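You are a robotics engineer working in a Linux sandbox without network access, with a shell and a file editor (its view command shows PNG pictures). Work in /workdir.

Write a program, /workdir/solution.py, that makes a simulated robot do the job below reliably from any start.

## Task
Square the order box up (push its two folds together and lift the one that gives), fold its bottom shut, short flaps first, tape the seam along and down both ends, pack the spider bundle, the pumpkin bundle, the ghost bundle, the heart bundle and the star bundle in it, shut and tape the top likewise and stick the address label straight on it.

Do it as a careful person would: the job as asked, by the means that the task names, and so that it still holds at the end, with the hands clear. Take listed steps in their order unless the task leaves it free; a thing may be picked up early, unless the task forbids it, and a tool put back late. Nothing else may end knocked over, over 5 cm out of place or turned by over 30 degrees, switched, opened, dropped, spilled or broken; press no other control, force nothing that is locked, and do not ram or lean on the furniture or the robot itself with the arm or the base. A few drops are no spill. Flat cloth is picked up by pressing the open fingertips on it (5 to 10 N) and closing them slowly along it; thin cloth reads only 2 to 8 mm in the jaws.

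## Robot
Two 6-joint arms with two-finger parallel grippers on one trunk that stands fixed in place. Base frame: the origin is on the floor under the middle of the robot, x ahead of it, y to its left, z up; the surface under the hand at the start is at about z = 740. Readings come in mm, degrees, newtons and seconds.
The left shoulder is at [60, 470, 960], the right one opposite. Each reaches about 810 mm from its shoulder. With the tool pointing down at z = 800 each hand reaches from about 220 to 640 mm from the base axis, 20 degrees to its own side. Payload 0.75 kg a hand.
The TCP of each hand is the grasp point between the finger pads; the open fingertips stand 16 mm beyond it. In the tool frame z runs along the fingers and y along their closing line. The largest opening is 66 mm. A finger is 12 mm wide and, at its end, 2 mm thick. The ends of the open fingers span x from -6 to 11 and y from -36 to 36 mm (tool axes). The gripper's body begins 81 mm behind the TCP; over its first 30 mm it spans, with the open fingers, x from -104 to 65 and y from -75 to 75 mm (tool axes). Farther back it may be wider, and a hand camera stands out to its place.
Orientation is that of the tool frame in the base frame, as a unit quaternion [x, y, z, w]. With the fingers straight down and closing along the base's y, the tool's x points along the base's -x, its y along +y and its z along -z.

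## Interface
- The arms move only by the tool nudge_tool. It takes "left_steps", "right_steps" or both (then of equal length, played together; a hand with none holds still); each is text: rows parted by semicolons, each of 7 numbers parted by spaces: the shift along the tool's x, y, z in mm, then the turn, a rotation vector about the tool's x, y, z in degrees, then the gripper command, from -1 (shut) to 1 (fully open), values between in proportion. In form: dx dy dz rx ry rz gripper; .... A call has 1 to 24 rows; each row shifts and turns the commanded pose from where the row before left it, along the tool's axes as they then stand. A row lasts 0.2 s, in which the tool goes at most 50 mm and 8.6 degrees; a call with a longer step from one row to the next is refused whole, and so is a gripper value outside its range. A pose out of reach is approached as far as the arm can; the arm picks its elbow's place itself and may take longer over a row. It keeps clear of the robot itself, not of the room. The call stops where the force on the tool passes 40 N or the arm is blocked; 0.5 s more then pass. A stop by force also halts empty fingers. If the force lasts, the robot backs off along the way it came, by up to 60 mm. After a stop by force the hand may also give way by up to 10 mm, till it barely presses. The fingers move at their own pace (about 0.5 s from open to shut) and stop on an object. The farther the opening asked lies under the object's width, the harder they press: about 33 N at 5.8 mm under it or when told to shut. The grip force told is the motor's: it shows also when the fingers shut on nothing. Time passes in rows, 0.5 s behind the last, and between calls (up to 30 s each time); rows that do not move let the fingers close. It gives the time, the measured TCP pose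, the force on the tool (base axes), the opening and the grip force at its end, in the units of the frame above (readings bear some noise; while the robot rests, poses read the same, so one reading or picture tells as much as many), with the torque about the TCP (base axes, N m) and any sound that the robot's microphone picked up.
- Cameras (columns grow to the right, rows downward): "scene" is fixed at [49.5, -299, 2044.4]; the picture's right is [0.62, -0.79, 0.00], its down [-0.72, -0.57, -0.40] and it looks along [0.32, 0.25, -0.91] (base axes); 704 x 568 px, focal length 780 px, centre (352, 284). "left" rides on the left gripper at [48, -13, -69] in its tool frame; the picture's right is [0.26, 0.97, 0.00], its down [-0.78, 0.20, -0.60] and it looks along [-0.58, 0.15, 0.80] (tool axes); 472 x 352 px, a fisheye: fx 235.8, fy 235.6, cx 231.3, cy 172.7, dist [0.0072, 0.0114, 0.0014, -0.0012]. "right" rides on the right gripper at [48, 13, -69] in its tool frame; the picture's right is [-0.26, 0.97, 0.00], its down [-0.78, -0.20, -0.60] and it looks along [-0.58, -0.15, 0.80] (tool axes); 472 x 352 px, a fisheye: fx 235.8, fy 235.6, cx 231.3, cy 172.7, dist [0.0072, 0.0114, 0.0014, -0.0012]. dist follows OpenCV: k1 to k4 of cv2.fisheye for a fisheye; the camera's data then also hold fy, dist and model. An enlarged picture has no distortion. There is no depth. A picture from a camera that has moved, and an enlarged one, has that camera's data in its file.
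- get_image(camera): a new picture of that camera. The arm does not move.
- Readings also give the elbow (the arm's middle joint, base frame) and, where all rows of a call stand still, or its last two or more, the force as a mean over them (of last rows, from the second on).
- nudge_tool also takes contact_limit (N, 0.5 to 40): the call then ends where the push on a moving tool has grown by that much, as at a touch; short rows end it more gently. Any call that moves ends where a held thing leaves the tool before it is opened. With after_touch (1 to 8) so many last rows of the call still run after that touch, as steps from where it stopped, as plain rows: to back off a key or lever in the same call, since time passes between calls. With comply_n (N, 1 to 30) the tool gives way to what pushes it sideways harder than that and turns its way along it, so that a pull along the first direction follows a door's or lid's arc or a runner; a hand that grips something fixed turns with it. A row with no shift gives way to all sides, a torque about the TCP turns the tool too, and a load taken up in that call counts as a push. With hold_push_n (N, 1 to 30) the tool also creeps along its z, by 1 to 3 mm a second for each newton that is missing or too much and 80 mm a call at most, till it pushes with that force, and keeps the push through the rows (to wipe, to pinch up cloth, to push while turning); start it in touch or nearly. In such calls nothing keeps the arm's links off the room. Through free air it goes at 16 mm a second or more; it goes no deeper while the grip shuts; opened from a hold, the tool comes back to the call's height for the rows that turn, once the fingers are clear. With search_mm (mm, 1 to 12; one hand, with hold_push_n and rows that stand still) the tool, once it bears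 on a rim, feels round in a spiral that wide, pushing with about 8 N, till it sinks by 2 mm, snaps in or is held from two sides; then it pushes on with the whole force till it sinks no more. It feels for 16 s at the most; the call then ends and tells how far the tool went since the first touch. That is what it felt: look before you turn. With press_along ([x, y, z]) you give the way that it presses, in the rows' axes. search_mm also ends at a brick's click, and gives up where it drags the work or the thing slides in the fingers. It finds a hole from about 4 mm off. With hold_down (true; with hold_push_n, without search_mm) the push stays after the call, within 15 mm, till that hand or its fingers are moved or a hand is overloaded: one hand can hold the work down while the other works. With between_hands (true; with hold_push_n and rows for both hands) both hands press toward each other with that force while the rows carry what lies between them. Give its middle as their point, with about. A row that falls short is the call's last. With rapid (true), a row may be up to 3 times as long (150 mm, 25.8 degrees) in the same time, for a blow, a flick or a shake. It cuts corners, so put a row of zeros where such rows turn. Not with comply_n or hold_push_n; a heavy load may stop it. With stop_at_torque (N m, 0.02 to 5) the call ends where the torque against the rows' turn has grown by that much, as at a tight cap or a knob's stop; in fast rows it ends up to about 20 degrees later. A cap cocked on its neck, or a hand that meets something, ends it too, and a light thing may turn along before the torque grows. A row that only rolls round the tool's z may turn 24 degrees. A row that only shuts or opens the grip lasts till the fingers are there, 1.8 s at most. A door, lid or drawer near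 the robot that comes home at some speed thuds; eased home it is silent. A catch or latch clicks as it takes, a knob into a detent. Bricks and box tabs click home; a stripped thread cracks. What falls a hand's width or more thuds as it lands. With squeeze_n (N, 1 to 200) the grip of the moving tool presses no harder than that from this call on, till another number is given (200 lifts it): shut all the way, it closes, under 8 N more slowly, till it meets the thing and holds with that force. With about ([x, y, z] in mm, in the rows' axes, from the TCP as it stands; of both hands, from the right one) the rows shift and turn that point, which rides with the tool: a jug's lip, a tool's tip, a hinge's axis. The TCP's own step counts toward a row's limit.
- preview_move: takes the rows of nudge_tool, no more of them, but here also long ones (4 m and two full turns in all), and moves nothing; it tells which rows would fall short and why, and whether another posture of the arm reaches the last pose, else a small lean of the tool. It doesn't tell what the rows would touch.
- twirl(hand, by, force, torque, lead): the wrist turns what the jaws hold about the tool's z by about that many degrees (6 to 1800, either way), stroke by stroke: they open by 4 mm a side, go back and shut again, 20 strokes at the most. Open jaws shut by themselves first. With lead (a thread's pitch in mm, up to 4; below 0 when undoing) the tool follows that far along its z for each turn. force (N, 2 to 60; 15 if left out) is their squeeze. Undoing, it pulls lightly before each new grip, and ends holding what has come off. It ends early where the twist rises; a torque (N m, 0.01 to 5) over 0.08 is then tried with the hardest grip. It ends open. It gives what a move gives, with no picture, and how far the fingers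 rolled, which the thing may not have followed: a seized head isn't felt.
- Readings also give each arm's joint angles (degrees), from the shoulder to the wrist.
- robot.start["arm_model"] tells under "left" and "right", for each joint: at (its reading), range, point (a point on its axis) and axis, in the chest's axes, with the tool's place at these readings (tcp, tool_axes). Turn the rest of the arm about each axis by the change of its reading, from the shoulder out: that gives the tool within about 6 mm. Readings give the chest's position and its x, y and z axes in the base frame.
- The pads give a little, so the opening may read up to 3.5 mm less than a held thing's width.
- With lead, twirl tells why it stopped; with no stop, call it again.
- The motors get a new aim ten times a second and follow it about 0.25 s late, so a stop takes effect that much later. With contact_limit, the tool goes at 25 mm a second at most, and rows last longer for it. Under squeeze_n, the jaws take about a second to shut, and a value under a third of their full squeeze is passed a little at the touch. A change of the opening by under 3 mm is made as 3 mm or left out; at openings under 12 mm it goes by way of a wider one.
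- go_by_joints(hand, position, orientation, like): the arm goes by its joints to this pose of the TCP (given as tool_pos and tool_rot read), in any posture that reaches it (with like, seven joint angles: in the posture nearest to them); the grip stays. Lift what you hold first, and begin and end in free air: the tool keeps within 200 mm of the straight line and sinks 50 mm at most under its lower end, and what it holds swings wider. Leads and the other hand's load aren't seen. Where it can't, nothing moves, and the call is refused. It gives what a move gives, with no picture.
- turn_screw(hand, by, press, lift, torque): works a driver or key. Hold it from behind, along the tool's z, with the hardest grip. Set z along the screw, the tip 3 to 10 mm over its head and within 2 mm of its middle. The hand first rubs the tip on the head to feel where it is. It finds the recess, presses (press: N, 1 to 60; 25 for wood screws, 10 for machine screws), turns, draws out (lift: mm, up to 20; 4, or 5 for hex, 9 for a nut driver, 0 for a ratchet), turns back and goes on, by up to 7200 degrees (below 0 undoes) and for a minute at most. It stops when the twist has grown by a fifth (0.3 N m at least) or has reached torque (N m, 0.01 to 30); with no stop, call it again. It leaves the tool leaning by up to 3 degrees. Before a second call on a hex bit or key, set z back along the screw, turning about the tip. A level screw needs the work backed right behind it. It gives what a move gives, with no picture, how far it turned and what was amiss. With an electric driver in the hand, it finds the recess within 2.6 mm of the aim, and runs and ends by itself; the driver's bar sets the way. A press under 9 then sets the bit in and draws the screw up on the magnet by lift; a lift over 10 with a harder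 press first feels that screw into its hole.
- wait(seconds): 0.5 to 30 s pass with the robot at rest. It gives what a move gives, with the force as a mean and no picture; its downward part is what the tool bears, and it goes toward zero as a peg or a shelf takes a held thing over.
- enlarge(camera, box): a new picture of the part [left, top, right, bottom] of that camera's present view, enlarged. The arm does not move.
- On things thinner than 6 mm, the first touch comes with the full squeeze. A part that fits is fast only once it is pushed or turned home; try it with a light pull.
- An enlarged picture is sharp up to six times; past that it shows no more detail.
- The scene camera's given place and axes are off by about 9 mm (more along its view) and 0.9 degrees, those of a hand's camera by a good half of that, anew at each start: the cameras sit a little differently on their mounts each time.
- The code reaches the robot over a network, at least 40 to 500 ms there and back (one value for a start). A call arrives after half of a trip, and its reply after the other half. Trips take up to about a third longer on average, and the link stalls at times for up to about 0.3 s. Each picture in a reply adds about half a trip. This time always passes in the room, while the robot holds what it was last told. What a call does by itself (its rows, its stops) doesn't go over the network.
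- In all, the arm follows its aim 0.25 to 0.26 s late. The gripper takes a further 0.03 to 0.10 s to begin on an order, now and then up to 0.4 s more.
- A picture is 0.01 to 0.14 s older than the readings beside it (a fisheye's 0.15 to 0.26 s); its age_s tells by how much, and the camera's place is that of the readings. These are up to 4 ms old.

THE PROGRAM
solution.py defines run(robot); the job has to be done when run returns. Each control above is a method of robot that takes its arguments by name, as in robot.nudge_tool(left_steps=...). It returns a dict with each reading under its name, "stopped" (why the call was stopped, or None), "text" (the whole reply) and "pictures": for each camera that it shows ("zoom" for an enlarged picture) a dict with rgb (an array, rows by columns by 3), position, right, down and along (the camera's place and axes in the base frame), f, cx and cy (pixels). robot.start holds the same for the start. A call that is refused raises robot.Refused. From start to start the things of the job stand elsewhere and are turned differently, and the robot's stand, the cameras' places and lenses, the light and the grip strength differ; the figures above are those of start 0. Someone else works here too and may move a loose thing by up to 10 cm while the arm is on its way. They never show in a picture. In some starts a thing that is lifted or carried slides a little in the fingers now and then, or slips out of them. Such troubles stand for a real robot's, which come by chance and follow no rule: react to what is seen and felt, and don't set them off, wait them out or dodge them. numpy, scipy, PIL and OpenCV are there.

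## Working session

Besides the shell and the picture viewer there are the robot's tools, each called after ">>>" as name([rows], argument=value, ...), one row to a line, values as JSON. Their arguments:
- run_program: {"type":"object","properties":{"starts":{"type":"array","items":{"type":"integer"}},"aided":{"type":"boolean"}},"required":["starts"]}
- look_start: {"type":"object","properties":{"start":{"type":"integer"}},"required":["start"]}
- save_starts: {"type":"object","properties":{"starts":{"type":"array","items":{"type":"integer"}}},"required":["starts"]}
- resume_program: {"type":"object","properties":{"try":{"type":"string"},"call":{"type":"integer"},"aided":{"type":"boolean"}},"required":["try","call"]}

Start 0 reads:
time: 0.0
left_tool_pos: [378.1, 268.6, 1035.9]
left_tool_rot: [0.0, 1.0, 0.004, -0.005]
left_wrist_force: [0.1, 0.8, 0.2]
left_wrist_torque: [-0.02, -0.06, -0.01]
left_width: 65.9
left_grasp_force: 0.1
left_joint angles: [32.4, 3.9, 0.0, 89.8, 0.0, 87.0, 32.3]
left_elbow: [127.0, 427.0, 1255.0]
right_tool_pos: [287.1, -38.7, 1051.6]
right_tool_rot: [-0.001, 1.0, -0.006, -0.003]
right_wrist_force: [-0.7, -0.1, 0.2]
right_wrist_torque: [-0.01, 0.01, 0.02]
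right_width: 65.9
right_grasp_force: 0.1
right_joint angles: [62.2, 28.5, 0.0, 50.7, 0.0, 101.7, 62.1]
right_elbow: [150.9, -297.0, 1195.0]
chest position: [-0.0, -0.0, 959.9]
chest axes: [[1.0, 0.0004, 0.0], [-0.0004, 1.0, 0.0], [0.0, 0.0, 1.0]]
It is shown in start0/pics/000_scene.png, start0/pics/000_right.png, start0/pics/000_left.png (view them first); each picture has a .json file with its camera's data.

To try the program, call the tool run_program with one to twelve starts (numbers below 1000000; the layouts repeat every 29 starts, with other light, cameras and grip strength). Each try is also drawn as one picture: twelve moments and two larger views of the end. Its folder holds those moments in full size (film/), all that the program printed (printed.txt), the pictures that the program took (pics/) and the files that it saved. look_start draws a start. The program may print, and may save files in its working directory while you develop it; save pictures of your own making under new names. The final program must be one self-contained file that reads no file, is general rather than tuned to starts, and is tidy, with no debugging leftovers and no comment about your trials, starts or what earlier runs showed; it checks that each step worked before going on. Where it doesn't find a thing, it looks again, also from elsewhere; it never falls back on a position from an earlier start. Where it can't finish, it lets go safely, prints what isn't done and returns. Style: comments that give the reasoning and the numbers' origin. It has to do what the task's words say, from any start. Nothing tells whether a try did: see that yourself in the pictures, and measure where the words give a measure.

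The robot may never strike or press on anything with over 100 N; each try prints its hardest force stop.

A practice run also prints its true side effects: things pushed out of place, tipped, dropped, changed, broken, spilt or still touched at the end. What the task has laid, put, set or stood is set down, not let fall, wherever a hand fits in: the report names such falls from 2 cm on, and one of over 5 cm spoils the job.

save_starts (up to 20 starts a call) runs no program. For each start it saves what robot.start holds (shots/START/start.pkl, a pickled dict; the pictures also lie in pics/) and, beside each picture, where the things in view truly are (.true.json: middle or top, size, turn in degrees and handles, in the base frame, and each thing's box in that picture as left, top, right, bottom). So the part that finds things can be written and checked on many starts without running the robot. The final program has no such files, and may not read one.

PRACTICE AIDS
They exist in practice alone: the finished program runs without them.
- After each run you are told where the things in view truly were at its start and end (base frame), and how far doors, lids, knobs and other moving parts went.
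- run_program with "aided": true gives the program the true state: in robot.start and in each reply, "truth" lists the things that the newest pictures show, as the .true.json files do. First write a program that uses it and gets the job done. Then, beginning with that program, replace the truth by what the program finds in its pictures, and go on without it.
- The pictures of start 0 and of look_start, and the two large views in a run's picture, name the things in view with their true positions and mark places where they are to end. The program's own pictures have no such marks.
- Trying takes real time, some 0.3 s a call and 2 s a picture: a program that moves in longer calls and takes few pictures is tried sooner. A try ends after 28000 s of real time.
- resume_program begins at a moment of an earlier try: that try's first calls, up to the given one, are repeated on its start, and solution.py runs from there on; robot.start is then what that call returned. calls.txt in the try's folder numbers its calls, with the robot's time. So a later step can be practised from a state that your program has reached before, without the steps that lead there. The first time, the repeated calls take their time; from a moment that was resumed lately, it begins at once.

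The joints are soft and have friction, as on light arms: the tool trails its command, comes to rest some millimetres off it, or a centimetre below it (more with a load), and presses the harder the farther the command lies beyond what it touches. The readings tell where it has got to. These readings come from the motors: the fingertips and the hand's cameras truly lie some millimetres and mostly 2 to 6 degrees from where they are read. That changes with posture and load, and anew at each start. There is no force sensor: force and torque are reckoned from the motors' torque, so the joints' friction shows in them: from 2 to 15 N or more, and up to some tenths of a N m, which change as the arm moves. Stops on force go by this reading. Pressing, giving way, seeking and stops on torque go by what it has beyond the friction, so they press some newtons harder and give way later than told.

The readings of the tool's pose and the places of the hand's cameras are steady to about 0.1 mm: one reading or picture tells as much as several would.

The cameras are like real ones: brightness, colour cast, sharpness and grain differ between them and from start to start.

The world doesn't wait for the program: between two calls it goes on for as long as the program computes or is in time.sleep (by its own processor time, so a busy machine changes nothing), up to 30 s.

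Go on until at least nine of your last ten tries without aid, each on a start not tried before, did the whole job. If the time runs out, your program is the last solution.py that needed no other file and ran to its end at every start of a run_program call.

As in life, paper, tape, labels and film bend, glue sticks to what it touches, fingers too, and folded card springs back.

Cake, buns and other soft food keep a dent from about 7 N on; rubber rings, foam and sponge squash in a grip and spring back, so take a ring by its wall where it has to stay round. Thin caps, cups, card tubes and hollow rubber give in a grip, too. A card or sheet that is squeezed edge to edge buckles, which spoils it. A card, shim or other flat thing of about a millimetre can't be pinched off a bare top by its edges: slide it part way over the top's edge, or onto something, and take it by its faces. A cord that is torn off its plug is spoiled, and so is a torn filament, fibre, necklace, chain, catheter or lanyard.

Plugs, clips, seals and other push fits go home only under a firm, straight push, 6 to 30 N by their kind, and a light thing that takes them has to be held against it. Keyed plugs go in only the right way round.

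```bash
cd /workdir; ls -laR . | head -50; cat start0/pics/*.json; nproc; free -g; python3 -c "import cv2, numpy, scipy; print(cv2.__version__, numpy.__version__, scipy.__version__)"
```

```text
.:
total 16
drwxr-xr-x  4 agent agent 4096 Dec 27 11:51 .
drwxr-xr-x 22 root  root  4096 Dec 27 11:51 ..
drwxr-xr-x  2 agent agent 4096 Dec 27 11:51 pics
drwxr-xr-x  3 agent agent 4096 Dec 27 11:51 start0

./pics:
total 8
drwxr-xr-x 2 agent agent 4096 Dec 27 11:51 .
drwxr-xr-x 4 agent agent 4096 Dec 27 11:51 ..

./start0:
total 12
drwxr-xr-x 3 agent agent 4096 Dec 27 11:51 .
drwxr-xr-x 4 agent agent 4096 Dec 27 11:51 ..
drwxr-xr-x 2 agent agent 4096 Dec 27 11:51 pics

./start0/pics:
total 1080
drwxr-xr-x 2 agent agent   4096 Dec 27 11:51 .
drwxr-xr-x 3 agent agent   4096 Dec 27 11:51 ..
-rw-r--r-- 1 agent agent    271 Jan  1  1970 000_left.json
-rw-r--r-- 1 agent agent 258427 Jan  1  1970 000_left.png
-rw-r--r-- 1 agent agent    271 Jan  1  1970 000_right.json
-rw-r--r-- 1 agent agent 253016 Jan  1  1970 000_right.png
-rw-r--r-- 1 agent agent    196 Jan  1  1970 000_scene.json
-rw-r--r-- 1 agent agent 568470 Jan  1  1970 000_scene.png
{"position": [330.3, 255.0, 1105.6], "right": [-0.2562, 0.9665, 0.0099], "down": [0.7823, 0.2013, 0.5895], "along": [0.5678, 0.1588, -0.8077], "f": 235.8, "cx": 231.3, "cy": 172.7, "fy": 235.6, "dist": [0.0072, 0.0114, 0.0014, -0.0012], "model": "fisheye", "age_s": 0.18}{"position": [240.0, -24.8, 1121.2], "right": [0.254, 0.9671, -0.0147], "down": [0.78, -0.1959, 0.5943], "along": [0.5718, -0.1623, -0.8041], "f": 235.8, "cx": 231.3, "cy": 172.7, "fy": 235.6, "dist": [0.0072, 0.0114, 0.0014, -0.0012], "model": "fisheye", "age_s": 0.211}{"position": [49.5, -299.0, 2044.4], "right": [0.6193, -0.7851, 0.0], "down": [-0.7179, -0.5663, -0.4048], "along":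 [0.3178, 0.2507, -0.9144], "f": 780.3, "cx": 352.0, "cy": 284.0, "age_s": 0.018}2
               total        used        free      shared  buff/cache   available
Mem:               3           0           3           0           0           3
Swap:              0           0           0
4.12.0 2.3.5 1.16.1
```

View /workdir/start0/pics/000_scene.png

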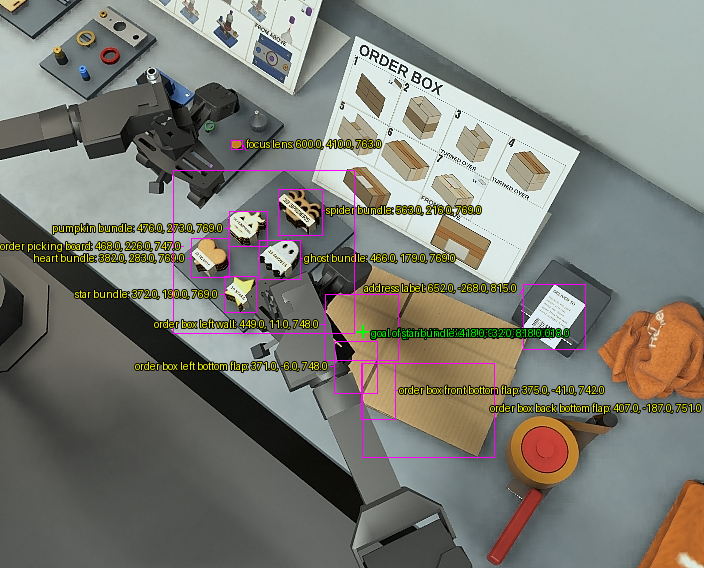

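View /workdir/start0/pics/000_left.png

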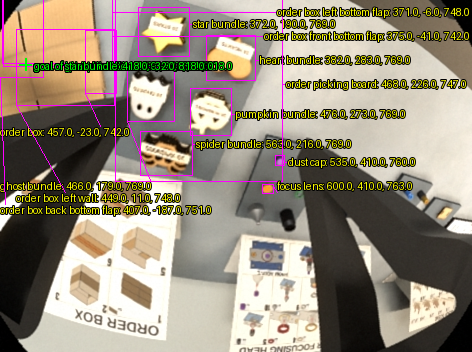

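View /workdir/start0/pics/000_right.png

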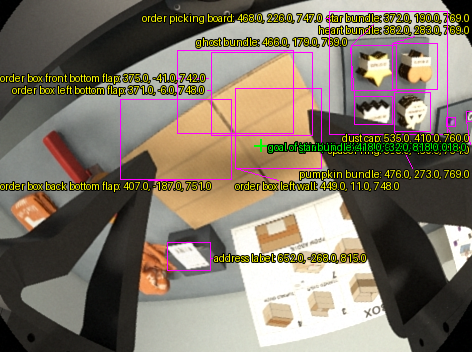

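>>> save_starts(starts=[0,1,2,3,4,5,6,7,8,9,10,11,12,13,14,15,16,17,18,19])

```text
shots/0: start.pkl, pics/000_scene.true.json, pics/000_right.true.json, pics/000_left.true.json
shots/1: start.pkl, pics/000_scene.true.json, pics/000_right.true.json, pics/000_left.true.json
shots/2: start.pkl, pics/000_scene.true.json, pics/000_right.true.json, pics/000_left.true.json
shots/3: start.pkl, pics/000_scene.true.json, pics/000_right.true.json, pics/000_left.true.json
shots/4: start.pkl, pics/000_scene.true.json, pics/000_right.true.json, pics/000_left.true.json
shots/5: start.pkl, pics/000_scene.true.json, pics/000_right.true.json, pics/000_left.true.json
shots/6: start.pkl, pics/000_scene.true.json, pics/000_right.true.json, pics/000_left.true.json
shots/7: start.pkl, pics/000_scene.true.json, pics/000_right.true.json, pics/000_left.true.json
shots/8: start.pkl, pics/000_scene.true.json, pics/000_right.true.json, pics/000_left.true.json
shots/9: start.pkl, pics/000_scene.true.json, pics/000_right.true.json, pics/000_left.true.json
shots/10: start.pkl, pics/000_scene.true.json, pics/000_right.true.json, pics/000_left.true.json
shots/11: start.pkl, pics/000_scene.true.json, pics/000_right.true.json, pics/000_left.true.json
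shots/12: start.pkl, pics/000_scene.true.json, pics/000_right.true.json, pics/000_left.true.json
shots/13: start.pkl, pics/000_scene.true.json, pics/000_right.true.json, pics/000_left.true.json
shots/14: start.pkl, pics/000_scene.true.json, pics/000_right.true.json, pics/000_left.true.json
shots/15: start.pkl, pics/000_scene.true.json, pics/000_right.true.json, pics/000_left.true.json
shots/16: start.pkl, pics/000_scene.true.json, pics/000_right.true.json, pics/000_left.true.json
shots/17: start.pkl, pics/000_scene.true.json, pics/000_right.true.json, pics/000_left.true.json
shots/18: start.pkl, pics/000_scene.true.json, pics/000_right.true.json, pics/000_left.true.json
shots/19: start.pkl, pics/000_scene.true.json, pics/000_right.true.json, pics/000_left.true.json
```

```bash
cd /workdir; ls -R shots/0; for c in scene right left; do cat shots/0/pics/000_$c.true.json; echo; echo; done; python3 -c "
import pickle
d=pickle.load(open('shots/0/start.pkl','rb'))
for k,v in d.items():
    if k=='pictures':
        for c,p in v.items(): print(c,{a:(b if a!='rgb' else b.shape) for a,b in p.items()})
    else: print(k,v)
"
```

```text
shots/0:
pics
start.pkl

shots/0/pics:
000_left.json
000_left.png
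000_left.true.json
000_right.json
000_right.png
000_right.true.json
000_scene.json
000_scene.png
000_scene.true.json
{"time_s": 0.0, "things": [{"name": "order box", "centre": [457.0, -23.0, 742.0], "size": [220.0, 91.0, 4.0], "yaw": -78.0, "tilt": 0, "foot_top_z": [740.0, 743.0]}, {"name": "spider bundle", "centre": [563.0, 216.0, 769.0], "size": [80.0, 55.0, 30.0], "yaw": -96.0, "tilt": 0, "foot_top_z": [753.0, 784.0], "box": [278, 189, 322, 235]}, {"name": "order box inside", "top": [418.0, -32.0, 818.0], "size": [208.0, 138.0], "yaw": -78.0}, {"name": "pumpkin bundle", "centre": [476.0, 273.0, 769.0], "size": [55.0, 62.0, 30.0], "yaw": -96.0, "tilt": 0, "foot_top_z": [753.0, 784.0], "box": [229, 211, 267, 246]}, {"name": "ghost bundle", "centre": [466.0, 179.0, 769.0], "size": [55.0, 65.0, 30.0], "yaw": -96.0, "tilt": 0, "foot_top_z": [753.0, 784.0], "box": [259, 240, 300, 279]}, {"name": "heart bundle", "centre": [382.0, 283.0, 769.0], "size": [61.0, 55.0, 30.0], "yaw": -96.0, "tilt": 0, "foot_top_z": [753.0, 784.0], "box": [191, 238, 229, 277]}, {"name": "star bundle", "centre": [372.0, 190.0, 769.0], "size": [58.0, 55.0, 30.0], "yaw": -96.0, "tilt": 0, "foot_top_z": [753.0, 784.0], "box": [224, 276, 256, 312]}, {"name": "address label", "centre": [652.0, -268.0, 815.0], "size": [62.0, 100.0, 0.0], "yaw": -90.0, "tilt": 0, "foot_top_z": [814.0, 816.0], "box": [523, 284, 585, 349]}, {"name": "order picking board", "centre": [468.0, 226.0, 747.0], "size": [190.0, 280.0, 14.0], "yaw": -96.0, "tilt": 0, "foot_top_z": [740.0, 753.0], "box": [173, 170, 354, 333]}, {"name": "order box left bottom flap", "centre": [371.0, -6.0, 748.0], "handles": [[347.0, -36.0, 749.0]], "moves": "turns", "axis": [0.21, -0.98, 0.03], "pivot": [408.0, 2.0, 748.0], "now": 0.0, "shut_open": [90.0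, 0.0], "box": [334, 341, 377, 393]}, {"name": "order box front bottom flap", "centre": [375.0, -41.0, 742.0], "handles": [[338.0, -12.0, 742.0]], "moves": "turns", "axis": [-0.21, 0.98, 0.0], "pivot": [412.0, -33.0, 742.0], "now": 0.0, "shut_open": [90.0, 0.0], "box": [361, 363, 395, 419]}, {"name": "dust cap", "centre": [535.0, 410.0, 760.0], "size": [14.0, 14.0, 13.0], "yaw": -90.0, "tilt": 0, "foot_top_z": [753.0, 766.0]}, {"name": "order box left wall", "centre": [449.0, 11.0, 748.0], "moves": "turns", "axis": [-0.98, -0.21, 0.0], "pivot": [465.0, -62.0, 749.0], "now": 2.0, "shut_open": [90.0, 0.0], "box": [325, 294, 398, 360]}, {"name": "order box back bottom flap", "centre": [407.0, -187.0, 751.0], "handles": [[385.0, -229.0, 751.0]], "moves": "turns", "axis": [0.21, -0.98, 0.0], "pivot": [444.0, -179.0, 751.0], "now": 0.0, "shut_open": [90.0, 0.0], "box": [362, 363, 494, 457]}, {"name": "spacer ring", "centre": [535.0, 480.0, 764.0], "size": [20.0, 20.0, 5.0], "yaw": -90.0, "tilt": 0, "foot_top_z": [761.0, 766.0]}, {"name": "focus lens", "centre": [600.0, 410.0, 763.0], "size": [20.0, 20.0, 3.0], "yaw": -90.0, "tilt": 0, "foot_top_z": [762.0, 765.0], "box": [231, 140, 242, 149]}]}

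{"time_s": 0.0, "things": [{"name": "order box", "centre": [457.0, -23.0, 742.0], "size": [220.0, 91.0, 4.0], "yaw": -78.0, "tilt": 0, "foot_top_z": [740.0, 743.0]}, {"name": "spider bundle", "centre": [563.0, 216.0, 769.0], "size": [80.0, 55.0, 30.0], "yaw": -96.0, "tilt": 0, "foot_top_z": [753.0, 784.0]}, {"name": "order box inside", "top": [418.0, -32.0, 818.0], "size": [208.0, 138.0], "yaw": -78.0}, {"name": "pumpkin bundle", "centre": [476.0, 273.0, 769.0], "size": [55.0, 62.0, 30.0], "yaw": -96.0, "tilt": 0, "foot_top_z": [753.0, 784.0], "box": [394, 92, 430, 131]}, {"name": "ghost bundle", "centre": [466.0, 179.0, 769.0], "size": [55.0, 65.0, 30.0], "yaw": -96.0, "tilt": 0, "foot_top_z": [753.0, 784.0], "box": [354, 96, 392, 124]}, {"name": "heart bundle", "centre": [382.0, 283.0, 769.0], "size": [61.0, 55.0, 30.0], "yaw": -96.0, "tilt": 0, "foot_top_z": [753.0, 784.0], "box": [392, 43, 437, 89]}, {"name": "star bundle", "centre": [372.0, 190.0, 769.0], "size": [58.0, 55.0, 30.0], "yaw": -96.0, "tilt": 0, "foot_top_z": [753.0, 784.0], "box": [351, 45, 396, 90]}, {"name": "address label", "centre": [652.0, -268.0, 815.0], "size": [62.0, 100.0, 0.0], "yaw": -90.0, "tilt": 0, "foot_top_z": [814.0, 816.0], "box": [167, 242, 210, 270]}, {"name": "order picking board", "centre": [468.0, 226.0, 747.0], "size": [190.0, 280.0, 14.0], "yaw": -96.0, "tilt": 0, "foot_top_z": [740.0, 753.0], "box": [329, 11, 447, 134]}, {"name": "order box left bottom flap", "centre": [371.0, -6.0, 748.0], "handles": [[347.0, -36.0, 749.0]], "moves": "turns", "axis": [0.21, -0.98, 0.03], "pivot": [408.0, 2.0, 748.0], "now": 0.0, "shut_open": [90.0, 0.0], "box": [211, 52, 312, 135]}, {"name": "order box front bottom flap", "centre": [375.0, -41.0, 742.0], "handles": [[338.0, -12.0, 742.0]], "moves":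 "turns", "axis": [-0.21, 0.98, 0.0], "pivot": [412.0, -33.0, 742.0], "now": 0.0, "shut_open": [90.0, 0.0], "box": [177, 50, 293, 133]}, {"name": "dust cap", "centre": [535.0, 410.0, 760.0], "size": [14.0, 14.0, 13.0], "yaw": -90.0, "tilt": 0, "foot_top_z": [753.0, 766.0], "box": [446, 117, 455, 126]}, {"name": "order box left wall", "centre": [449.0, 11.0, 748.0], "moves": "turns", "axis": [-0.98, -0.21, 0.0], "pivot": [465.0, -62.0, 749.0], "now": 2.0, "shut_open": [90.0, 0.0], "box": [235, 88, 321, 168]}, {"name": "order box back bottom flap", "centre": [407.0, -187.0, 751.0], "handles": [[385.0, -229.0, 751.0]], "moves": "turns", "axis": [0.21, -0.98, 0.0], "pivot": [444.0, -179.0, 751.0], "now": 0.0, "shut_open": [90.0, 0.0], "box": [120, 99, 231, 179]}, {"name": "spacer ring", "centre": [535.0, 480.0, 764.0], "size": [20.0, 20.0, 5.0], "yaw": -90.0, "tilt": 0, "foot_top_z": [761.0, 766.0], "box": [466, 111, 474, 121]}, {"name": "focus lens", "centre": [600.0, 410.0, 763.0], "size": [20.0, 20.0, 3.0], "yaw": -90.0, "tilt": 0, "foot_top_z": [762.0, 765.0]}]}

{"time_s": 0.0, "things": [{"name": "order box", "centre": [457.0, -23.0, 742.0], "size": [220.0, 91.0, 4.0], "yaw": -78.0, "tilt": 0, "foot_top_z": [740.0, 743.0], "box": [85, 30, 116, 93]}, {"name": "spider bundle", "centre": [563.0, 216.0, 769.0], "size": [80.0, 55.0, 30.0], "yaw": -96.0, "tilt": 0, "foot_top_z": [753.0, 784.0], "box": [140, 131, 192, 175]}, {"name": "order box inside", "top": [418.0, -32.0, 818.0], "size": [208.0, 138.0], "yaw": -78.0}, {"name": "pumpkin bundle", "centre": [476.0, 273.0, 769.0], "size": [55.0, 62.0, 30.0], "yaw": -96.0, "tilt": 0, "foot_top_z": [753.0, 784.0], "box": [190, 88, 231, 135]}, {"name": "ghost bundle", "centre": [466.0, 179.0, 769.0], "size": [55.0, 65.0, 30.0], "yaw":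 -96.0, "tilt": 0, "foot_top_z": [753.0, 784.0], "box": [127, 67, 174, 121]}, {"name": "heart bundle", "centre": [382.0, 283.0, 769.0], "size": [61.0, 55.0, 30.0], "yaw": -96.0, "tilt": 0, "foot_top_z": [753.0, 784.0], "box": [206, 35, 255, 80]}, {"name": "star bundle", "centre": [372.0, 190.0, 769.0], "size": [58.0, 55.0, 30.0], "yaw": -96.0, "tilt": 0, "foot_top_z": [753.0, 784.0], "box": [138, 7, 189, 56]}, {"name": "address label", "centre": [652.0, -268.0, 815.0], "size": [62.0, 100.0, 0.0], "yaw": -90.0, "tilt": 0, "foot_top_z": [814.0, 816.0]}, {"name": "order picking board", "centre": [468.0, 226.0, 747.0], "size": [190.0, 280.0, 14.0], "yaw": -96.0, "tilt": 0, "foot_top_z": [740.0, 753.0], "box": [115, -12, 282, 181]}, {"name": "order box left bottom flap", "centre": [371.0, -6.0, 748.0], "handles": [[347.0, -36.0, 749.0]], "moves": "turns", "axis": [0.21, -0.98, 0.03], "pivot": [408.0, 2.0, 748.0], "now": 0.0, "shut_open": [90.0, 0.0], "box": [3, -21, 112, 66]}, {"name": "order box front bottom flap", "centre": [375.0, -41.0, 742.0], "handles": [[338.0, -12.0, 742.0]], "moves": "turns", "axis": [-0.21, 0.98, 0.0], "pivot": [412.0, -33.0, 742.0], "now": 0.0, "shut_open": [90.0, 0.0], "box": [2, -23, 112, 63]}, {"name": "dust cap", "centre": [535.0, 410.0, 760.0], "size": [14.0, 14.0, 13.0], "yaw": -90.0, "tilt": 0, "foot_top_z": [753.0, 766.0], "box": [275, 155, 284, 165]}, {"name": "order box left wall", "centre": [449.0, 11.0, 748.0], "moves": "turns", "axis": [-0.98, -0.21, 0.0], "pivot": [465.0, -62.0, 749.0], "now": 2.0, "shut_open": [90.0, 0.0], "box": [16, 29, 114, 105]}, {"name": "order box back bottom flap", "centre": [407.0, -187.0, 751.0], "handles": [[385.0, -229.0, 751.0]], "moves": "turns", "axis": [0.21, -0.98, 0.0], "pivot": [444.0, -179.0, 751.0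], "now": 0.0, "shut_open": [90.0, 0.0], "box": [-33, -4, 43, 77]}, {"name": "spacer ring", "centre": [535.0, 480.0, 764.0], "size": [20.0, 20.0, 5.0], "yaw": -90.0, "tilt": 0, "foot_top_z": [761.0, 766.0]}, {"name": "focus lens", "centre": [600.0, 410.0, 763.0], "size": [20.0, 20.0, 3.0], "yaw": -90.0, "tilt": 0, "foot_top_z": [762.0, 765.0], "box": [262, 184, 273, 193]}]}

stopped None
text time: 0.0
left_tool_pos: [378.1, 268.6, 1035.9]
left_tool_rot: [0.0, 1.0, 0.004, -0.005]
left_wrist_force: [0.1, 0.8, 0.2]
left_wrist_torque: [-0.02, -0.06, -0.01]
left_width: 65.9
left_grasp_force: 0.1
left_joint angles: [32.4, 3.9, 0.0, 89.8, 0.0, 87.0, 32.3]
left_elbow: [127.0, 427.0, 1255.0]
right_tool_pos: [287.1, -38.7, 1051.6]
right_tool_rot: [-0.001, 1.0, -0.006, -0.003]
right_wrist_force: [-0.7, -0.1, 0.2]
right_wrist_torque: [-0.01, 0.01, 0.02]
right_width: 65.9
right_grasp_force: 0.1
right_joint angles: [62.2, 28.5, 0.0, 50.7, 0.0, 101.7, 62.1]
right_elbow: [150.9, -297.0, 1195.0]
chest position: [-0.0, -0.0, 959.9]
chest axes: [[1.0, 0.0004, 0.0], [-0.0004, 1.0, 0.0], [0.0, 0.0, 1.0]]
time 0.0
left_tool_pos [378.1, 268.6, 1035.9]
left_tool_rot [0.0, 1.0, 0.004, -0.005]
left_wrist_force [0.1, 0.8, 0.2]
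left_wrist_torque [-0.02, -0.06, -0.01]
left_width 65.9
left_grasp_force 0.1
left_joint angles [32.4, 3.9, 0.0, 89.8, 0.0, 87.0, 32.3]
left_elbow [127.0, 427.0, 1255.0]
right_tool_pos [287.1, -38.7, 1051.6]
right_tool_rot [-0.001, 1.0, -0.006, -0.003]
right_wrist_force [-0.7, -0.1, 0.2]
right_wrist_torque [-0.01, 0.01, 0.02]
right_width 65.9
right_grasp_force 0.1
right_joint angles [62.2, 28.5, 0.0, 50.7, 0.0, 101.7, 62.1]
right_elbow [150.9, -297.0, 1195.0]
chest position [-0.0, -0.0, 959.9]
chest axes [[1.0, 0.0004, 0.0], [-0.0004, 1.0, 0.0], [0.0, 0.0, 1.0]]
scene {'position': array([  49.5, -299. , 2044.4]), 'right': array([ 0.6193, -0.7851,  0.    ]), 'down': array([-0.7179, -0.5663, -0.4048]), 'along': array([ 0.3178,  0.2507, -0.9144]), 'f': 780.3, 'cx': 352.0, 'cy': 284.0, 'age_s': 0.018, 'rgb': (568, 704, 3)}
right {'position': array([ 240. ,  -24.8, 1121.2]), 'right': array([ 0.254 ,  0.9671, -0.0147]), 'down': array([ 0.78  , -0.1959,  0.5943]), 'along': array([ 0.5718, -0.1623, -0.8041]), 'f': 235.8, 'cx': 231.3, 'cy': 172.7, 'fy': 235.6, 'dist': array([ 0.0072,  0.0114,  0.0014, -0.0012]), 'model': 'fisheye', 'age_s': 0.211, 'rgb': (352, 472, 3)}
left {'position': array([ 330.3,  255. , 1105.6]), 'right': array([-0.2562,  0.9665,  0.0099]), 'down': array([0.7823, 0.2013, 0.5895]), 'along': array([ 0.5678,  0.1588, -0.8077]), 'f': 235.8, 'cx': 231.3, 'cy': 172.7, 'fy': 235.6, 'dist': array([ 0.0072,  0.0114,  0.0014, -0.0012]), 'model': 'fisheye', 'age_s': 0.18, 'rgb': (352, 472, 3)}
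arm_model {'left': {'at': [32.38, 3.92, 0.0, 89.84, -0.02, 87.04, 32.32], 'range': [[-175.0, 175.0], [-104.0, 70.0], [0.0, 0.0], [2.0, 178.0], [-175.0, 175.0], [-105.0, 126.0], [-175.0, 175.0]], 'point': [[60.0, 470.0, -48.0], [60.0, 470.0, 0.0], [60.0, 470.0, 0.0], [127.5, 427.2, 295.2], [296.0, 320.3, 282.1], [380.3, 266.9, 275.5], [379.1, 267.7, 170.8]], 'axis': [[0.0, 0.0, -1.0], [0.5356, 0.8445, 0.0], [0.0, 0.0, 0.0], [0.5356, 0.8445, 0.0], [-0.8427, 0.5344, 0.0656], [0.5356, 0.8445, 0.0003], [0.0117, -0.0078, 0.9999]], 'slides': [False, False, False, False, False, False, False], 'tcp': [378.1, 268.4, 75.8], 'tool_axes': [[-0.9999, 0.0003, 0.0109], [0.0004, 1.0, 0.0078], [-0.0109, 0.0078, -0.9999]]}, 'right': {'at': [62.23, 28.53, 0.0, 50.66, 0.01, 101.65, 62.1], 'range': [[-175.0, 175.0], [-104.0, 70.0], [0.0, 0.0], [2.0, 178.0], [-175.0, 175.0], [-105.0, 126.0], [-175.0, 175.0]], 'point': [[60.0, -470.0, -48.1], [60.0, -470.0, 0.0], [60.0, -470.0, 0.0], [151.1, -296.9, 235.1], [242.7, -123.1, 272.7], [288.5, -36.2, 291.4], [287.7, -37.6, 186.7]], 'axis': [[0.0, 0.0, 1.0], [-0.8848, 0.466, 0.0], [0.0, 0.0, 0.0], [-0.8848, 0.466, 0.0], [0.4577, 0.8691, 0.1876], [-0.8848, 0.4659, 0.0002], [-0.007, -0.0129, -0.9999]], 'slides': [False, False, False, False, False, False, False], 'tcp': [287.1, -38.8, 91.7], 'tool_axes': [[-1.0, -0.0015, 0.0062], [-0.0016, 0.9999, -0.0129], [-0.0062, -0.0129, -0.9999]]}}
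```

>>> save_starts(starts=[20,21,22,23,24,25,26,27,28])

```text
shots/20: start.pkl, pics/000_scene.true.json, pics/000_right.true.json, pics/000_left.true.json
shots/21: start.pkl, pics/000_scene.true.json, pics/000_right.true.json, pics/000_left.true.json
shots/22: start.pkl, pics/000_scene.true.json, pics/000_right.true.json, pics/000_left.true.json
shots/23: start.pkl, pics/000_scene.true.json, pics/000_right.true.json, pics/000_left.true.json
shots/24: start.pkl, pics/000_scene.true.json, pics/000_right.true.json, pics/000_left.true.json
shots/25: start.pkl, pics/000_scene.true.json, pics/000_right.true.json, pics/000_left.true.json
shots/26: start.pkl, pics/000_scene.true.json, pics/000_right.true.json, pics/000_left.true.json
shots/27: start.pkl, pics/000_scene.true.json, pics/000_right.true.json, pics/000_left.true.json
shots/28: start.pkl, pics/000_scene.true.json, pics/000_right.true.json, pics/000_left.true.json
```

```bash
cd /workdir; mkdir -p v; cat > mont.py <<'E'
import sys
from PIL import Image, ImageDraw
def mont(files,out,cols=3,scale=1.0,labels=None):
    ims=[Image.open(f).convert('RGB') for f in files]
    w=max(i.width for i in ims);h=max(i.height for i in ims)
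    w=int(w*scale);h=int(h*scale)
    rows=(len(ims)+cols-1)//cols
    M=Image.new('RGB',(w*cols,h*rows))
    d=ImageDraw.Draw(M)
    for k,i in enumerate(ims):
        i=i.resize((int(i.width*scale),int(i.height*scale)),Image.LANCZOS)
        M.paste(i,((k%cols)*w,(k//cols)*h))
        t=labels[k] if labels else '/'.join(files[k].split('/')[-3:])
        d.rectangle([(k%cols)*w,(k//cols)*h,(k%cols)*w+6*len(t)+4,(k//cols)*h+12],fill=(0,0,0))
        d.text(((k%cols)*w+2,(k//cols)*h),t,fill=(255,255,0))
    M.save(out)
if __name__=='__main__':
    mont(sys.argv[4:],sys.argv[1],int(sys.argv[2]),float(sys.argv[3]))
E
python3 mont.py v/a.png 3 0.9 shots/{1,2,3,4,5,6}/pics/000_scene.png
python3 - <<'E'
import json
for s in range(29):
    t={}
    for c in ('scene','left','right'):
        for x in json.load(open(f'shots/{s}/pics/000_{c}.true.json'))['things']: t.setdefault(x['name'],x)
    import pickle
    d=pickle.load(open(f'shots/{s}/start.pkl','rb'))
    def f(n):
        x=t.get(n)
        if not x: return None
        return (x.get('centre') or x.get('top'), x.get('yaw'), x.get('size'))
    print(s,f('order box'),f('order box inside')[2],f('address label')[:2] if f('address label') else None,f('order picking board')[:2],[n for n in t if 'tape' in n], d['left_tool_pos'],d['right_tool_pos'])
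E
```

```text
0 ([457.0, -23.0, 742.0], -78.0, [220.0, 91.0, 4.0]) [208.0, 138.0] ([652.0, -268.0, 815.0], -90.0) ([468.0, 226.0, 747.0], -96.0) [] [378.1, 268.6, 1035.9] [287.1, -38.7, 1051.6]
1 None [208.0, 138.0] ([665.0, -248.0, 815.0], -103.0) ([562.0, 211.0, 747.0], 92.0) [] [368.7, 197.7, 1035.8] [274.8, -92.0, 1074.0]
2 ([449.0, -92.0, 742.0], -102.0, [220.0, 91.0, 4.0]) [208.0, 138.0] ([649.0, -312.0, 815.0], -86.0) ([358.0, 233.0, 747.0], 8.0) [] [357.4, 218.0, 1060.4] [274.9, -92.8, 1066.8]
3 ([448.0, -119.0, 742.0], -107.0, [220.0, 91.0, 4.0]) [208.0, 138.0] ([624.0, -300.0, 815.0], -93.0) ([455.0, 187.0, 747.0], -95.0) [] [327.7, 136.1, 1046.5] [337.0, -109.0, 1022.8]
4 None [208.0, 138.0] ([647.0, -310.0, 815.0], -60.0) ([445.0, 195.0, 747.0], -90.0) [] [320.4, 150.8, 1041.6] [329.6, -128.5, 1032.7]
5 ([394.0, -56.0, 742.0], -117.0, [220.0, 91.0, 4.0]) [208.0, 138.0] ([570.0, -317.0, 815.0], -56.0) ([394.0, 204.0, 747.0], -92.0) [] [341.5, 241.7, 1002.3] [332.2, -121.0, 1024.5]
6 ([438.0, -60.0, 742.0], -107.0, [220.0, 91.0, 4.0]) [208.0, 138.0] ([608.0, -302.0, 815.0], -87.0) ([455.0, 190.0, 747.0], -89.0) [] [404.3, 271.6, 1062.7] [276.0, -88.0, 1067.8]
7 None [208.0, 138.0] ([623.0, -391.0, 815.0], -89.0) ([510.0, 63.0, 747.0], -98.0) [] [341.9, 93.2, 985.8] [377.5, -179.4, 979.3]
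8 None [208.0, 138.0] ([639.0, -380.0, 815.0], -88.0) ([439.0, 93.0, 747.0], -91.0) [] [272.7, 99.2, 1069.0] [311.1, -167.8, 1073.6]
9 None [208.0, 138.0] ([632.0, -390.0, 815.0], -90.0) ([347.0, 152.0, 747.0], -179.0) [] [268.3, 111.5, 1079.1] [378.6, -177.5, 989.9]
10 None [208.0, 138.0] ([601.0, -364.0, 815.0], -91.0) ([412.0, 163.0, 747.0], 90.0) [] [326.9, 134.6, 1014.2] [333.5, -118.6, 1034.7]
11 ([417.0, 3.0, 742.0], -90.0, [220.0, 91.0, 4.0]) [208.0, 138.0] ([571.0, -184.0, 815.0], -96.0) ([395.0, 295.0, 747.0], -90.0) [] [446.3, 347.4, 989.4] [352.1, -34.1, 971.8]
12 ([480.0, -113.0, 742.0], -96.0, [220.0, 91.0, 4.0]) [208.0, 138.0] ([610.0, -295.0, 815.0], -96.0) ([442.0, 179.0, 747.0], 104.0) [] [388.2, 155.9, 978.4] [341.8, -90.6, 1003.1]
13 ([496.0, -1.0, 742.0], -89.0, [220.0, 91.0, 4.0]) [208.0, 138.0] ([655.0, -239.0, 815.0], -103.0) ([512.0, 238.0, 747.0], -91.0) [] [362.9, 208.9, 1058.9] [341.3, -94.4, 982.4]
14 ([483.0, -64.0, 742.0], -95.0, [220.0, 91.0, 4.0]) [208.0, 138.0] ([665.0, -283.0, 815.0], -90.0) ([497.0, 188.0, 747.0], -89.0) [] [396.0, 212.6, 992.9] [283.6, -61.8, 1061.5]
15 None [208.0, 138.0] ([639.0, -268.0, 815.0], -87.0) ([451.0, 254.0, 747.0], -94.0) [] [337.4, 301.2, 1042.2] [284.6, -55.9, 1050.0]Traceback (most recent call last):
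  File "<stdin>", line 12, in <module>
TypeError: 'NoneType' object is not subscriptable
```

View /workdir/v/a.png

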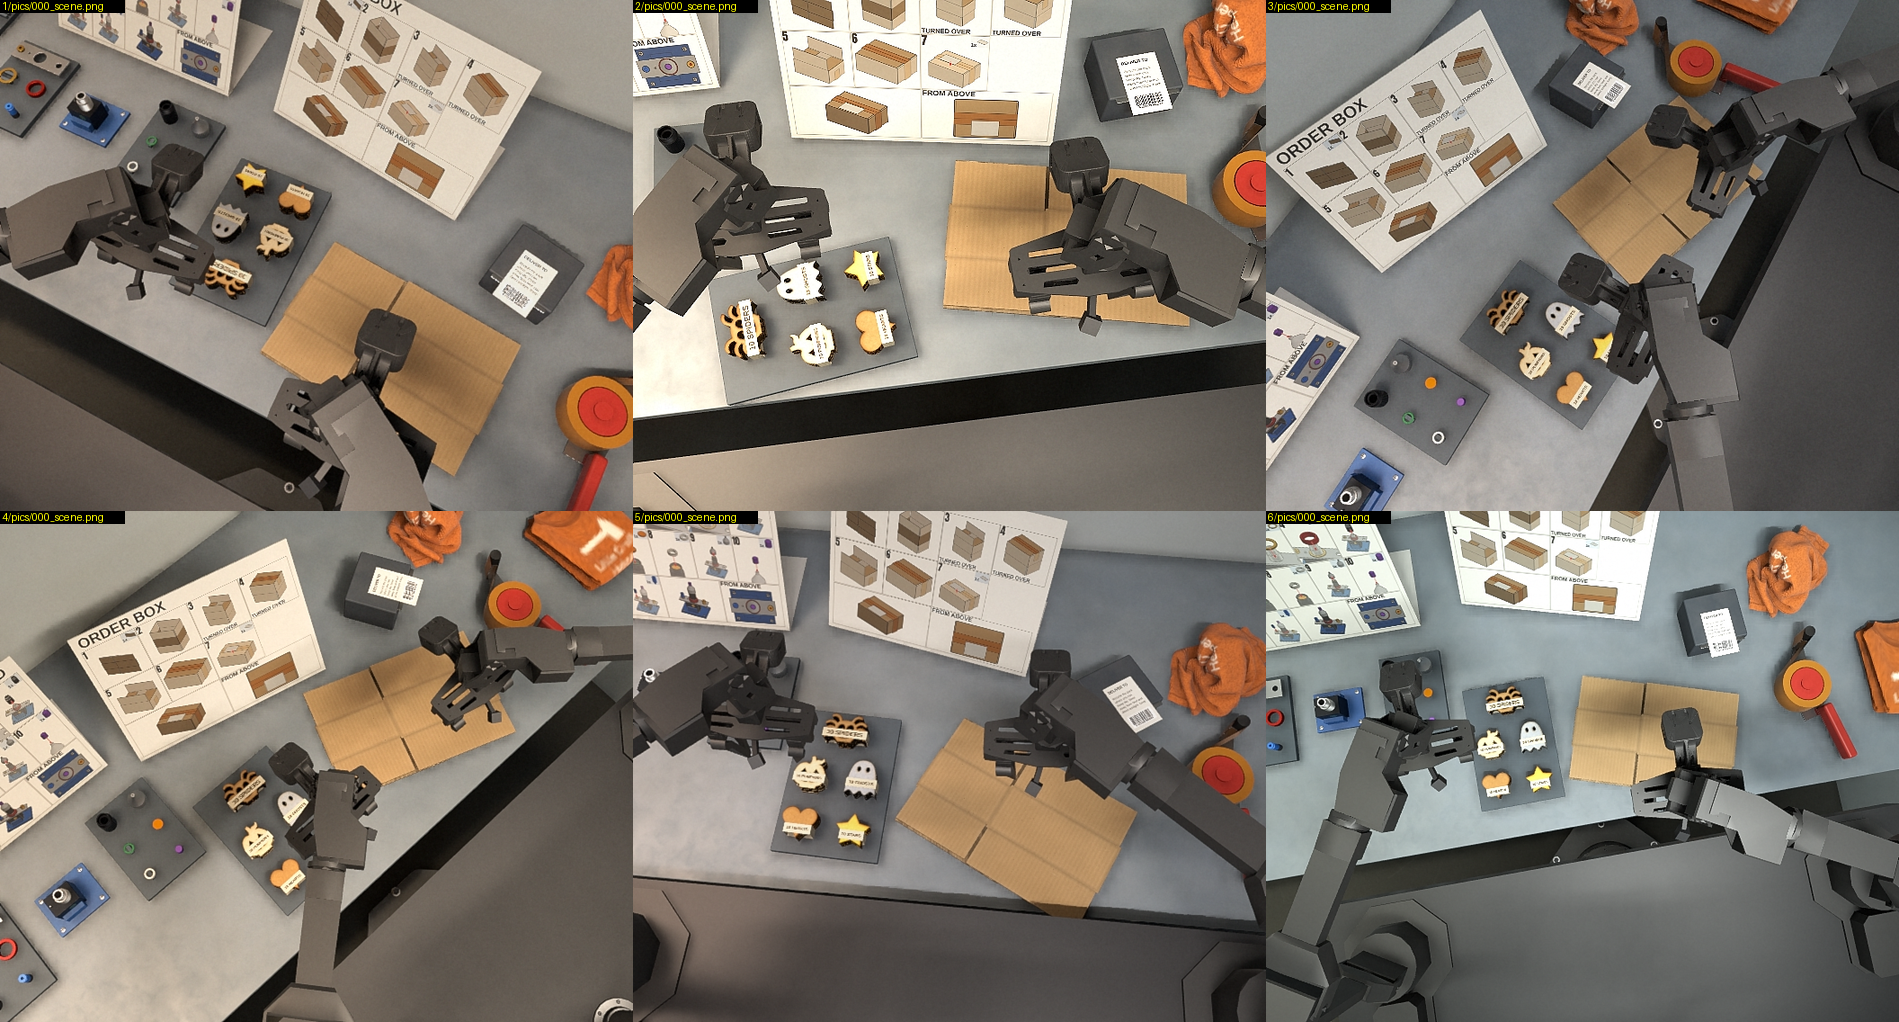

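```bash
cd /workdir; cat > solution.py <<'E'
def run(robot):
    print(robot.start.get('truth'))
    for box in ([310,30,590,290],[340,30,480,150],[440,90,590,220],[320,100,470,230],[400,160,540,290],[480,400,640,568],[500,250,630,370],[170,165,360,335]):
        r=robot.enlarge(camera='scene',box=box)
        print(r['text'], {k:(v if k!='rgb' else v.shape) for k,v in r['pictures']['zoom'].items()})
    r=robot.nudge_tool(right_steps='0 -40 0 0 0 0 1;'*7+'0 0 0 0 0 0 1')
    print(r['text']); print(r.keys()); print(r['pictures'].keys())
    r=robot.get_image(camera='scene')
    print(r['text']); print(r.keys())
    r=robot.get_image(camera='right')
    r=robot.enlarge(camera='scene',box=[320,250,540,470])
    print(r.get('truth'))
E
```

```text
(no output)
```

>>> run_program(starts=[0], aided=true)

```text
start 0: the program ran to its end; ended at 7 s after 12 calls; force stops 0; side effects: none; picture: runs/003_start0/film.png
truly, at the start (base frame, mm): order box middle [457.0, -23.0, 742.0], turned -78.0 degrees; spider bundle middle [563.0, 216.0, 769.0], turned -96.0 degrees; order box inside top [418.0, -32.0, 818.0], turned -78.0 degrees; pumpkin bundle middle [476.0, 273.0, 769.0], turned -96.0 degrees; ghost bundle middle [466.0, 179.0, 769.0], turned -96.0 degrees; heart bundle middle [382.0, 283.0, 769.0], turned -96.0 degrees; star bundle middle [372.0, 190.0, 769.0], turned -96.0 degrees; address label middle [652.0, -268.0, 815.0], turned -90.0 degrees; order picking board middle [468.0, 226.0, 747.0], turned -96.0 degrees; order box left bottom flap middle [371.0, -6.0, 748.0], turned to 0.0 degrees (shut 90.0, open 0.0); order box front bottom flap middle [375.0, -41.0, 742.0], turned to 0.0 degrees (shut 90.0, open 0.0); dust cap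 middle [535.0, 410.0, 760.0], turned -90.0 degrees; order box left wall middle [449.0, 11.0, 748.0], turned to 2.0 degrees (shut 90.0, open 0.0); order box back bottom flap middle [407.0, -187.0, 751.0], turned to 0.0 degrees (shut 90.0, open 0.0); spacer ring middle [535.0, 480.0, 764.0], turned -90.0 degrees; focus lens middle [600.0, 410.0, 763.0], turned -90.0 degrees
truly, at the end (base frame, mm): order box middle [457.0, -23.0, 742.0], turned -78.0 degrees; spider bundle middle [563.0, 216.0, 769.0], turned -96.0 degrees; order box inside top [418.0, -32.0, 818.0], turned -78.0 degrees; pumpkin bundle middle [476.0, 273.0, 769.0], turned -96.0 degrees; ghost bundle middle [466.0, 179.0, 769.0], turned -96.0 degrees; heart bundle middle [382.0, 283.0, 769.0], turned -96.0 degrees; star bundle middle [372.0, 190.0, 769.0], turned -96.0 degrees; address label middle [652.0, -268.0, 815.0], turned -90.0 degrees; order picking board middle [468.0, 226.0, 747.0], turned -96.0 degrees; red tape gun middle [422.0, -388.0, 769.0], turned 1.0 degrees; dust cap middle [535.0, 410.0, 760.0], turned -90.0 degrees; order box back bottom flap middle [407.0, -187.0, 751.0], turned to 0.0 degrees (shut 90.0, open 0.0); focus lens middle [600.0, 410.0, 763.0], turned -90.0 degrees; order box back wall middle [489.0, -169.0, 751.0], turned to 178.0 degrees (shut 90.0, open 0.0); order box left wall middle [449.0, 11.0, 748.0], turned to 2.0 degrees (shut 90.0, open 0.0); order box left bottom flap middle [371.0, -6.0, 748.0], turned to 0.0 degrees (shut 90.0, open 0.0)
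truly, parts that move: order box left bottom flap turns from 90 (shut) to 0 (open) degrees: 0 at the start, 0 to 0 on the way, 0 at the end; order box front bottom flap turns from 90 (shut) to 0 (open) degrees: 0 at the start, 0 to 0 on the way, 0 at the end; order box left wall turns from 90 (shut) to 0 (open) degrees: 2 at the start, 2 to 2 on the way, 2 at the end; order box back bottom flap turns from 90 (shut) to 0 (open) degrees: 0 at the start, 0 to 0 on the way, 0 at the end; order box back wall turns from 90 (shut) to 0 (open) degrees: 178 at the start, 178 to 178 on the way, 178 at the end
 'centre': [457.0, -23.0, 742.0], 'size': [220.0, 91.0, 4.0], 'yaw': -78.0, 'tilt': 0, 'foot_top_z': [740.0, 743.0]}, {'name': 'spider bundle', 'centre': [563.0, 216.0, 769.0], 'size': [80.0, 55.0, 30.0], 'yaw': -96.0, 'tilt': 0, 'foot_top_z': [753.0, 784.0]}, {'name': 'order box inside', 'top': [418.0, -32.0, 818.0], 'size': [208.0, 138.0], 'yaw': -78.0}, {'name': 'pumpkin bundle', 'centre': [476.0, 273.0, 769.0], 'size': [55.0, 62.0, 30.0], 'yaw': -96.0, 'tilt': 0, 'foot_top_z': [753.0, 784.0]}, {'name': 'ghost bundle', 'centre': [466.0, 179.0, 769.0], 'size': [55.0, 65.0, 30.0], 'yaw': -96.0, 'tilt': 0, 'foot_top_z': [753.0, 784.0]}, {'name': 'heart bundle', 'centre': [382.0, 283.0, 769.0], 'size': [61.0, 55.0, 30.0], 'yaw': -96.0, 'tilt': 0, 'foot_top_z': [753.0, 784.0]}, {'name': 'star bundle', 'centre': [372.0, 190.0, 769.0], 'size': [58.0, 55.0, 30.0], 'yaw': -96.0, 'tilt': 0, 'foot_top_z': [753.0, 784.0]}, {'name': 'address label', 'centre': [652.0, -268.0, 815.0], 'size': [62.0, 100.0, 0.0], 'yaw': -90.0, 'tilt': 0, 'foot_top_z': [814.0, 816.0]}, {'name': 'order picking board', 'centre': [468.0, 226.0, 747.0], 'size': [190.0, 280.0, 14.0], 'yaw': -96.0, 'tilt': 0, 'foot_top_z':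 [740.0, 753.0]}, {'name': 'red tape gun', 'centre': [422.0, -388.0, 769.0], 'size': [307.0, 125.0, 58.0], 'yaw': 1.0, 'tilt': 0, 'foot_top_z': [740.0, 798.0], 'handles': [[329.0, -408.0, 769.0]]}, {'name': 'dust cap', 'centre': [535.0, 410.0, 760.0], 'size': [14.0, 14.0, 13.0], 'yaw': -90.0, 'tilt': 0, 'foot_top_z': [753.0, 766.0]}, {'name': 'order box back bottom flap', 'centre': [407.0, -187.0, 751.0], 'handles': [[385.0, -229.0, 751.0]], 'moves': 'turns', 'axis': [0.21, -0.98, 0.0], 'pivot': [444.0, -179.0, 751.0], 'now': 0.0, 'shut_open': [90.0, 0.0]}, {'name': 'focus lens', 'centre': [600.0, 410.0, 763.0], 'size': [20.0, 20.0, 3.0], 'yaw': -90.0, 'tilt': 0, 'foot_top_z': [762.0, 765.0]}, {'name': 'order box back wall', 'centre': [489.0, -169.0, 751.0], 'moves': 'turns', 'axis': [-0.98, -0.21, 0.0], 'pivot': [512.0, -277.0, 749.0], 'now': 178.0, 'shut_open': [90.0, 0.0]}, {'name': 'order box left wall', 'centre': [449.0, 11.0, 748.0], 'moves': 'turns', 'axis': [-0.98, -0.21, 0.0], 'pivot': [465.0, -62.0, 749.0], 'now': 2.0, 'shut_open': [90.0, 0.0]}, {'name': 'order box left bottom flap', 'centre': [371.0, -6.0, 748.0], 'handles': [[347.0, -36.0, 749.0]], 'moves': 'turns', 'axis': [0.21, -0.98, 0.03], 'pivot': [408.0, 2.0, 748.0], 'now': 0.0, 'shut_open': [90.0, 0.0]}]
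```

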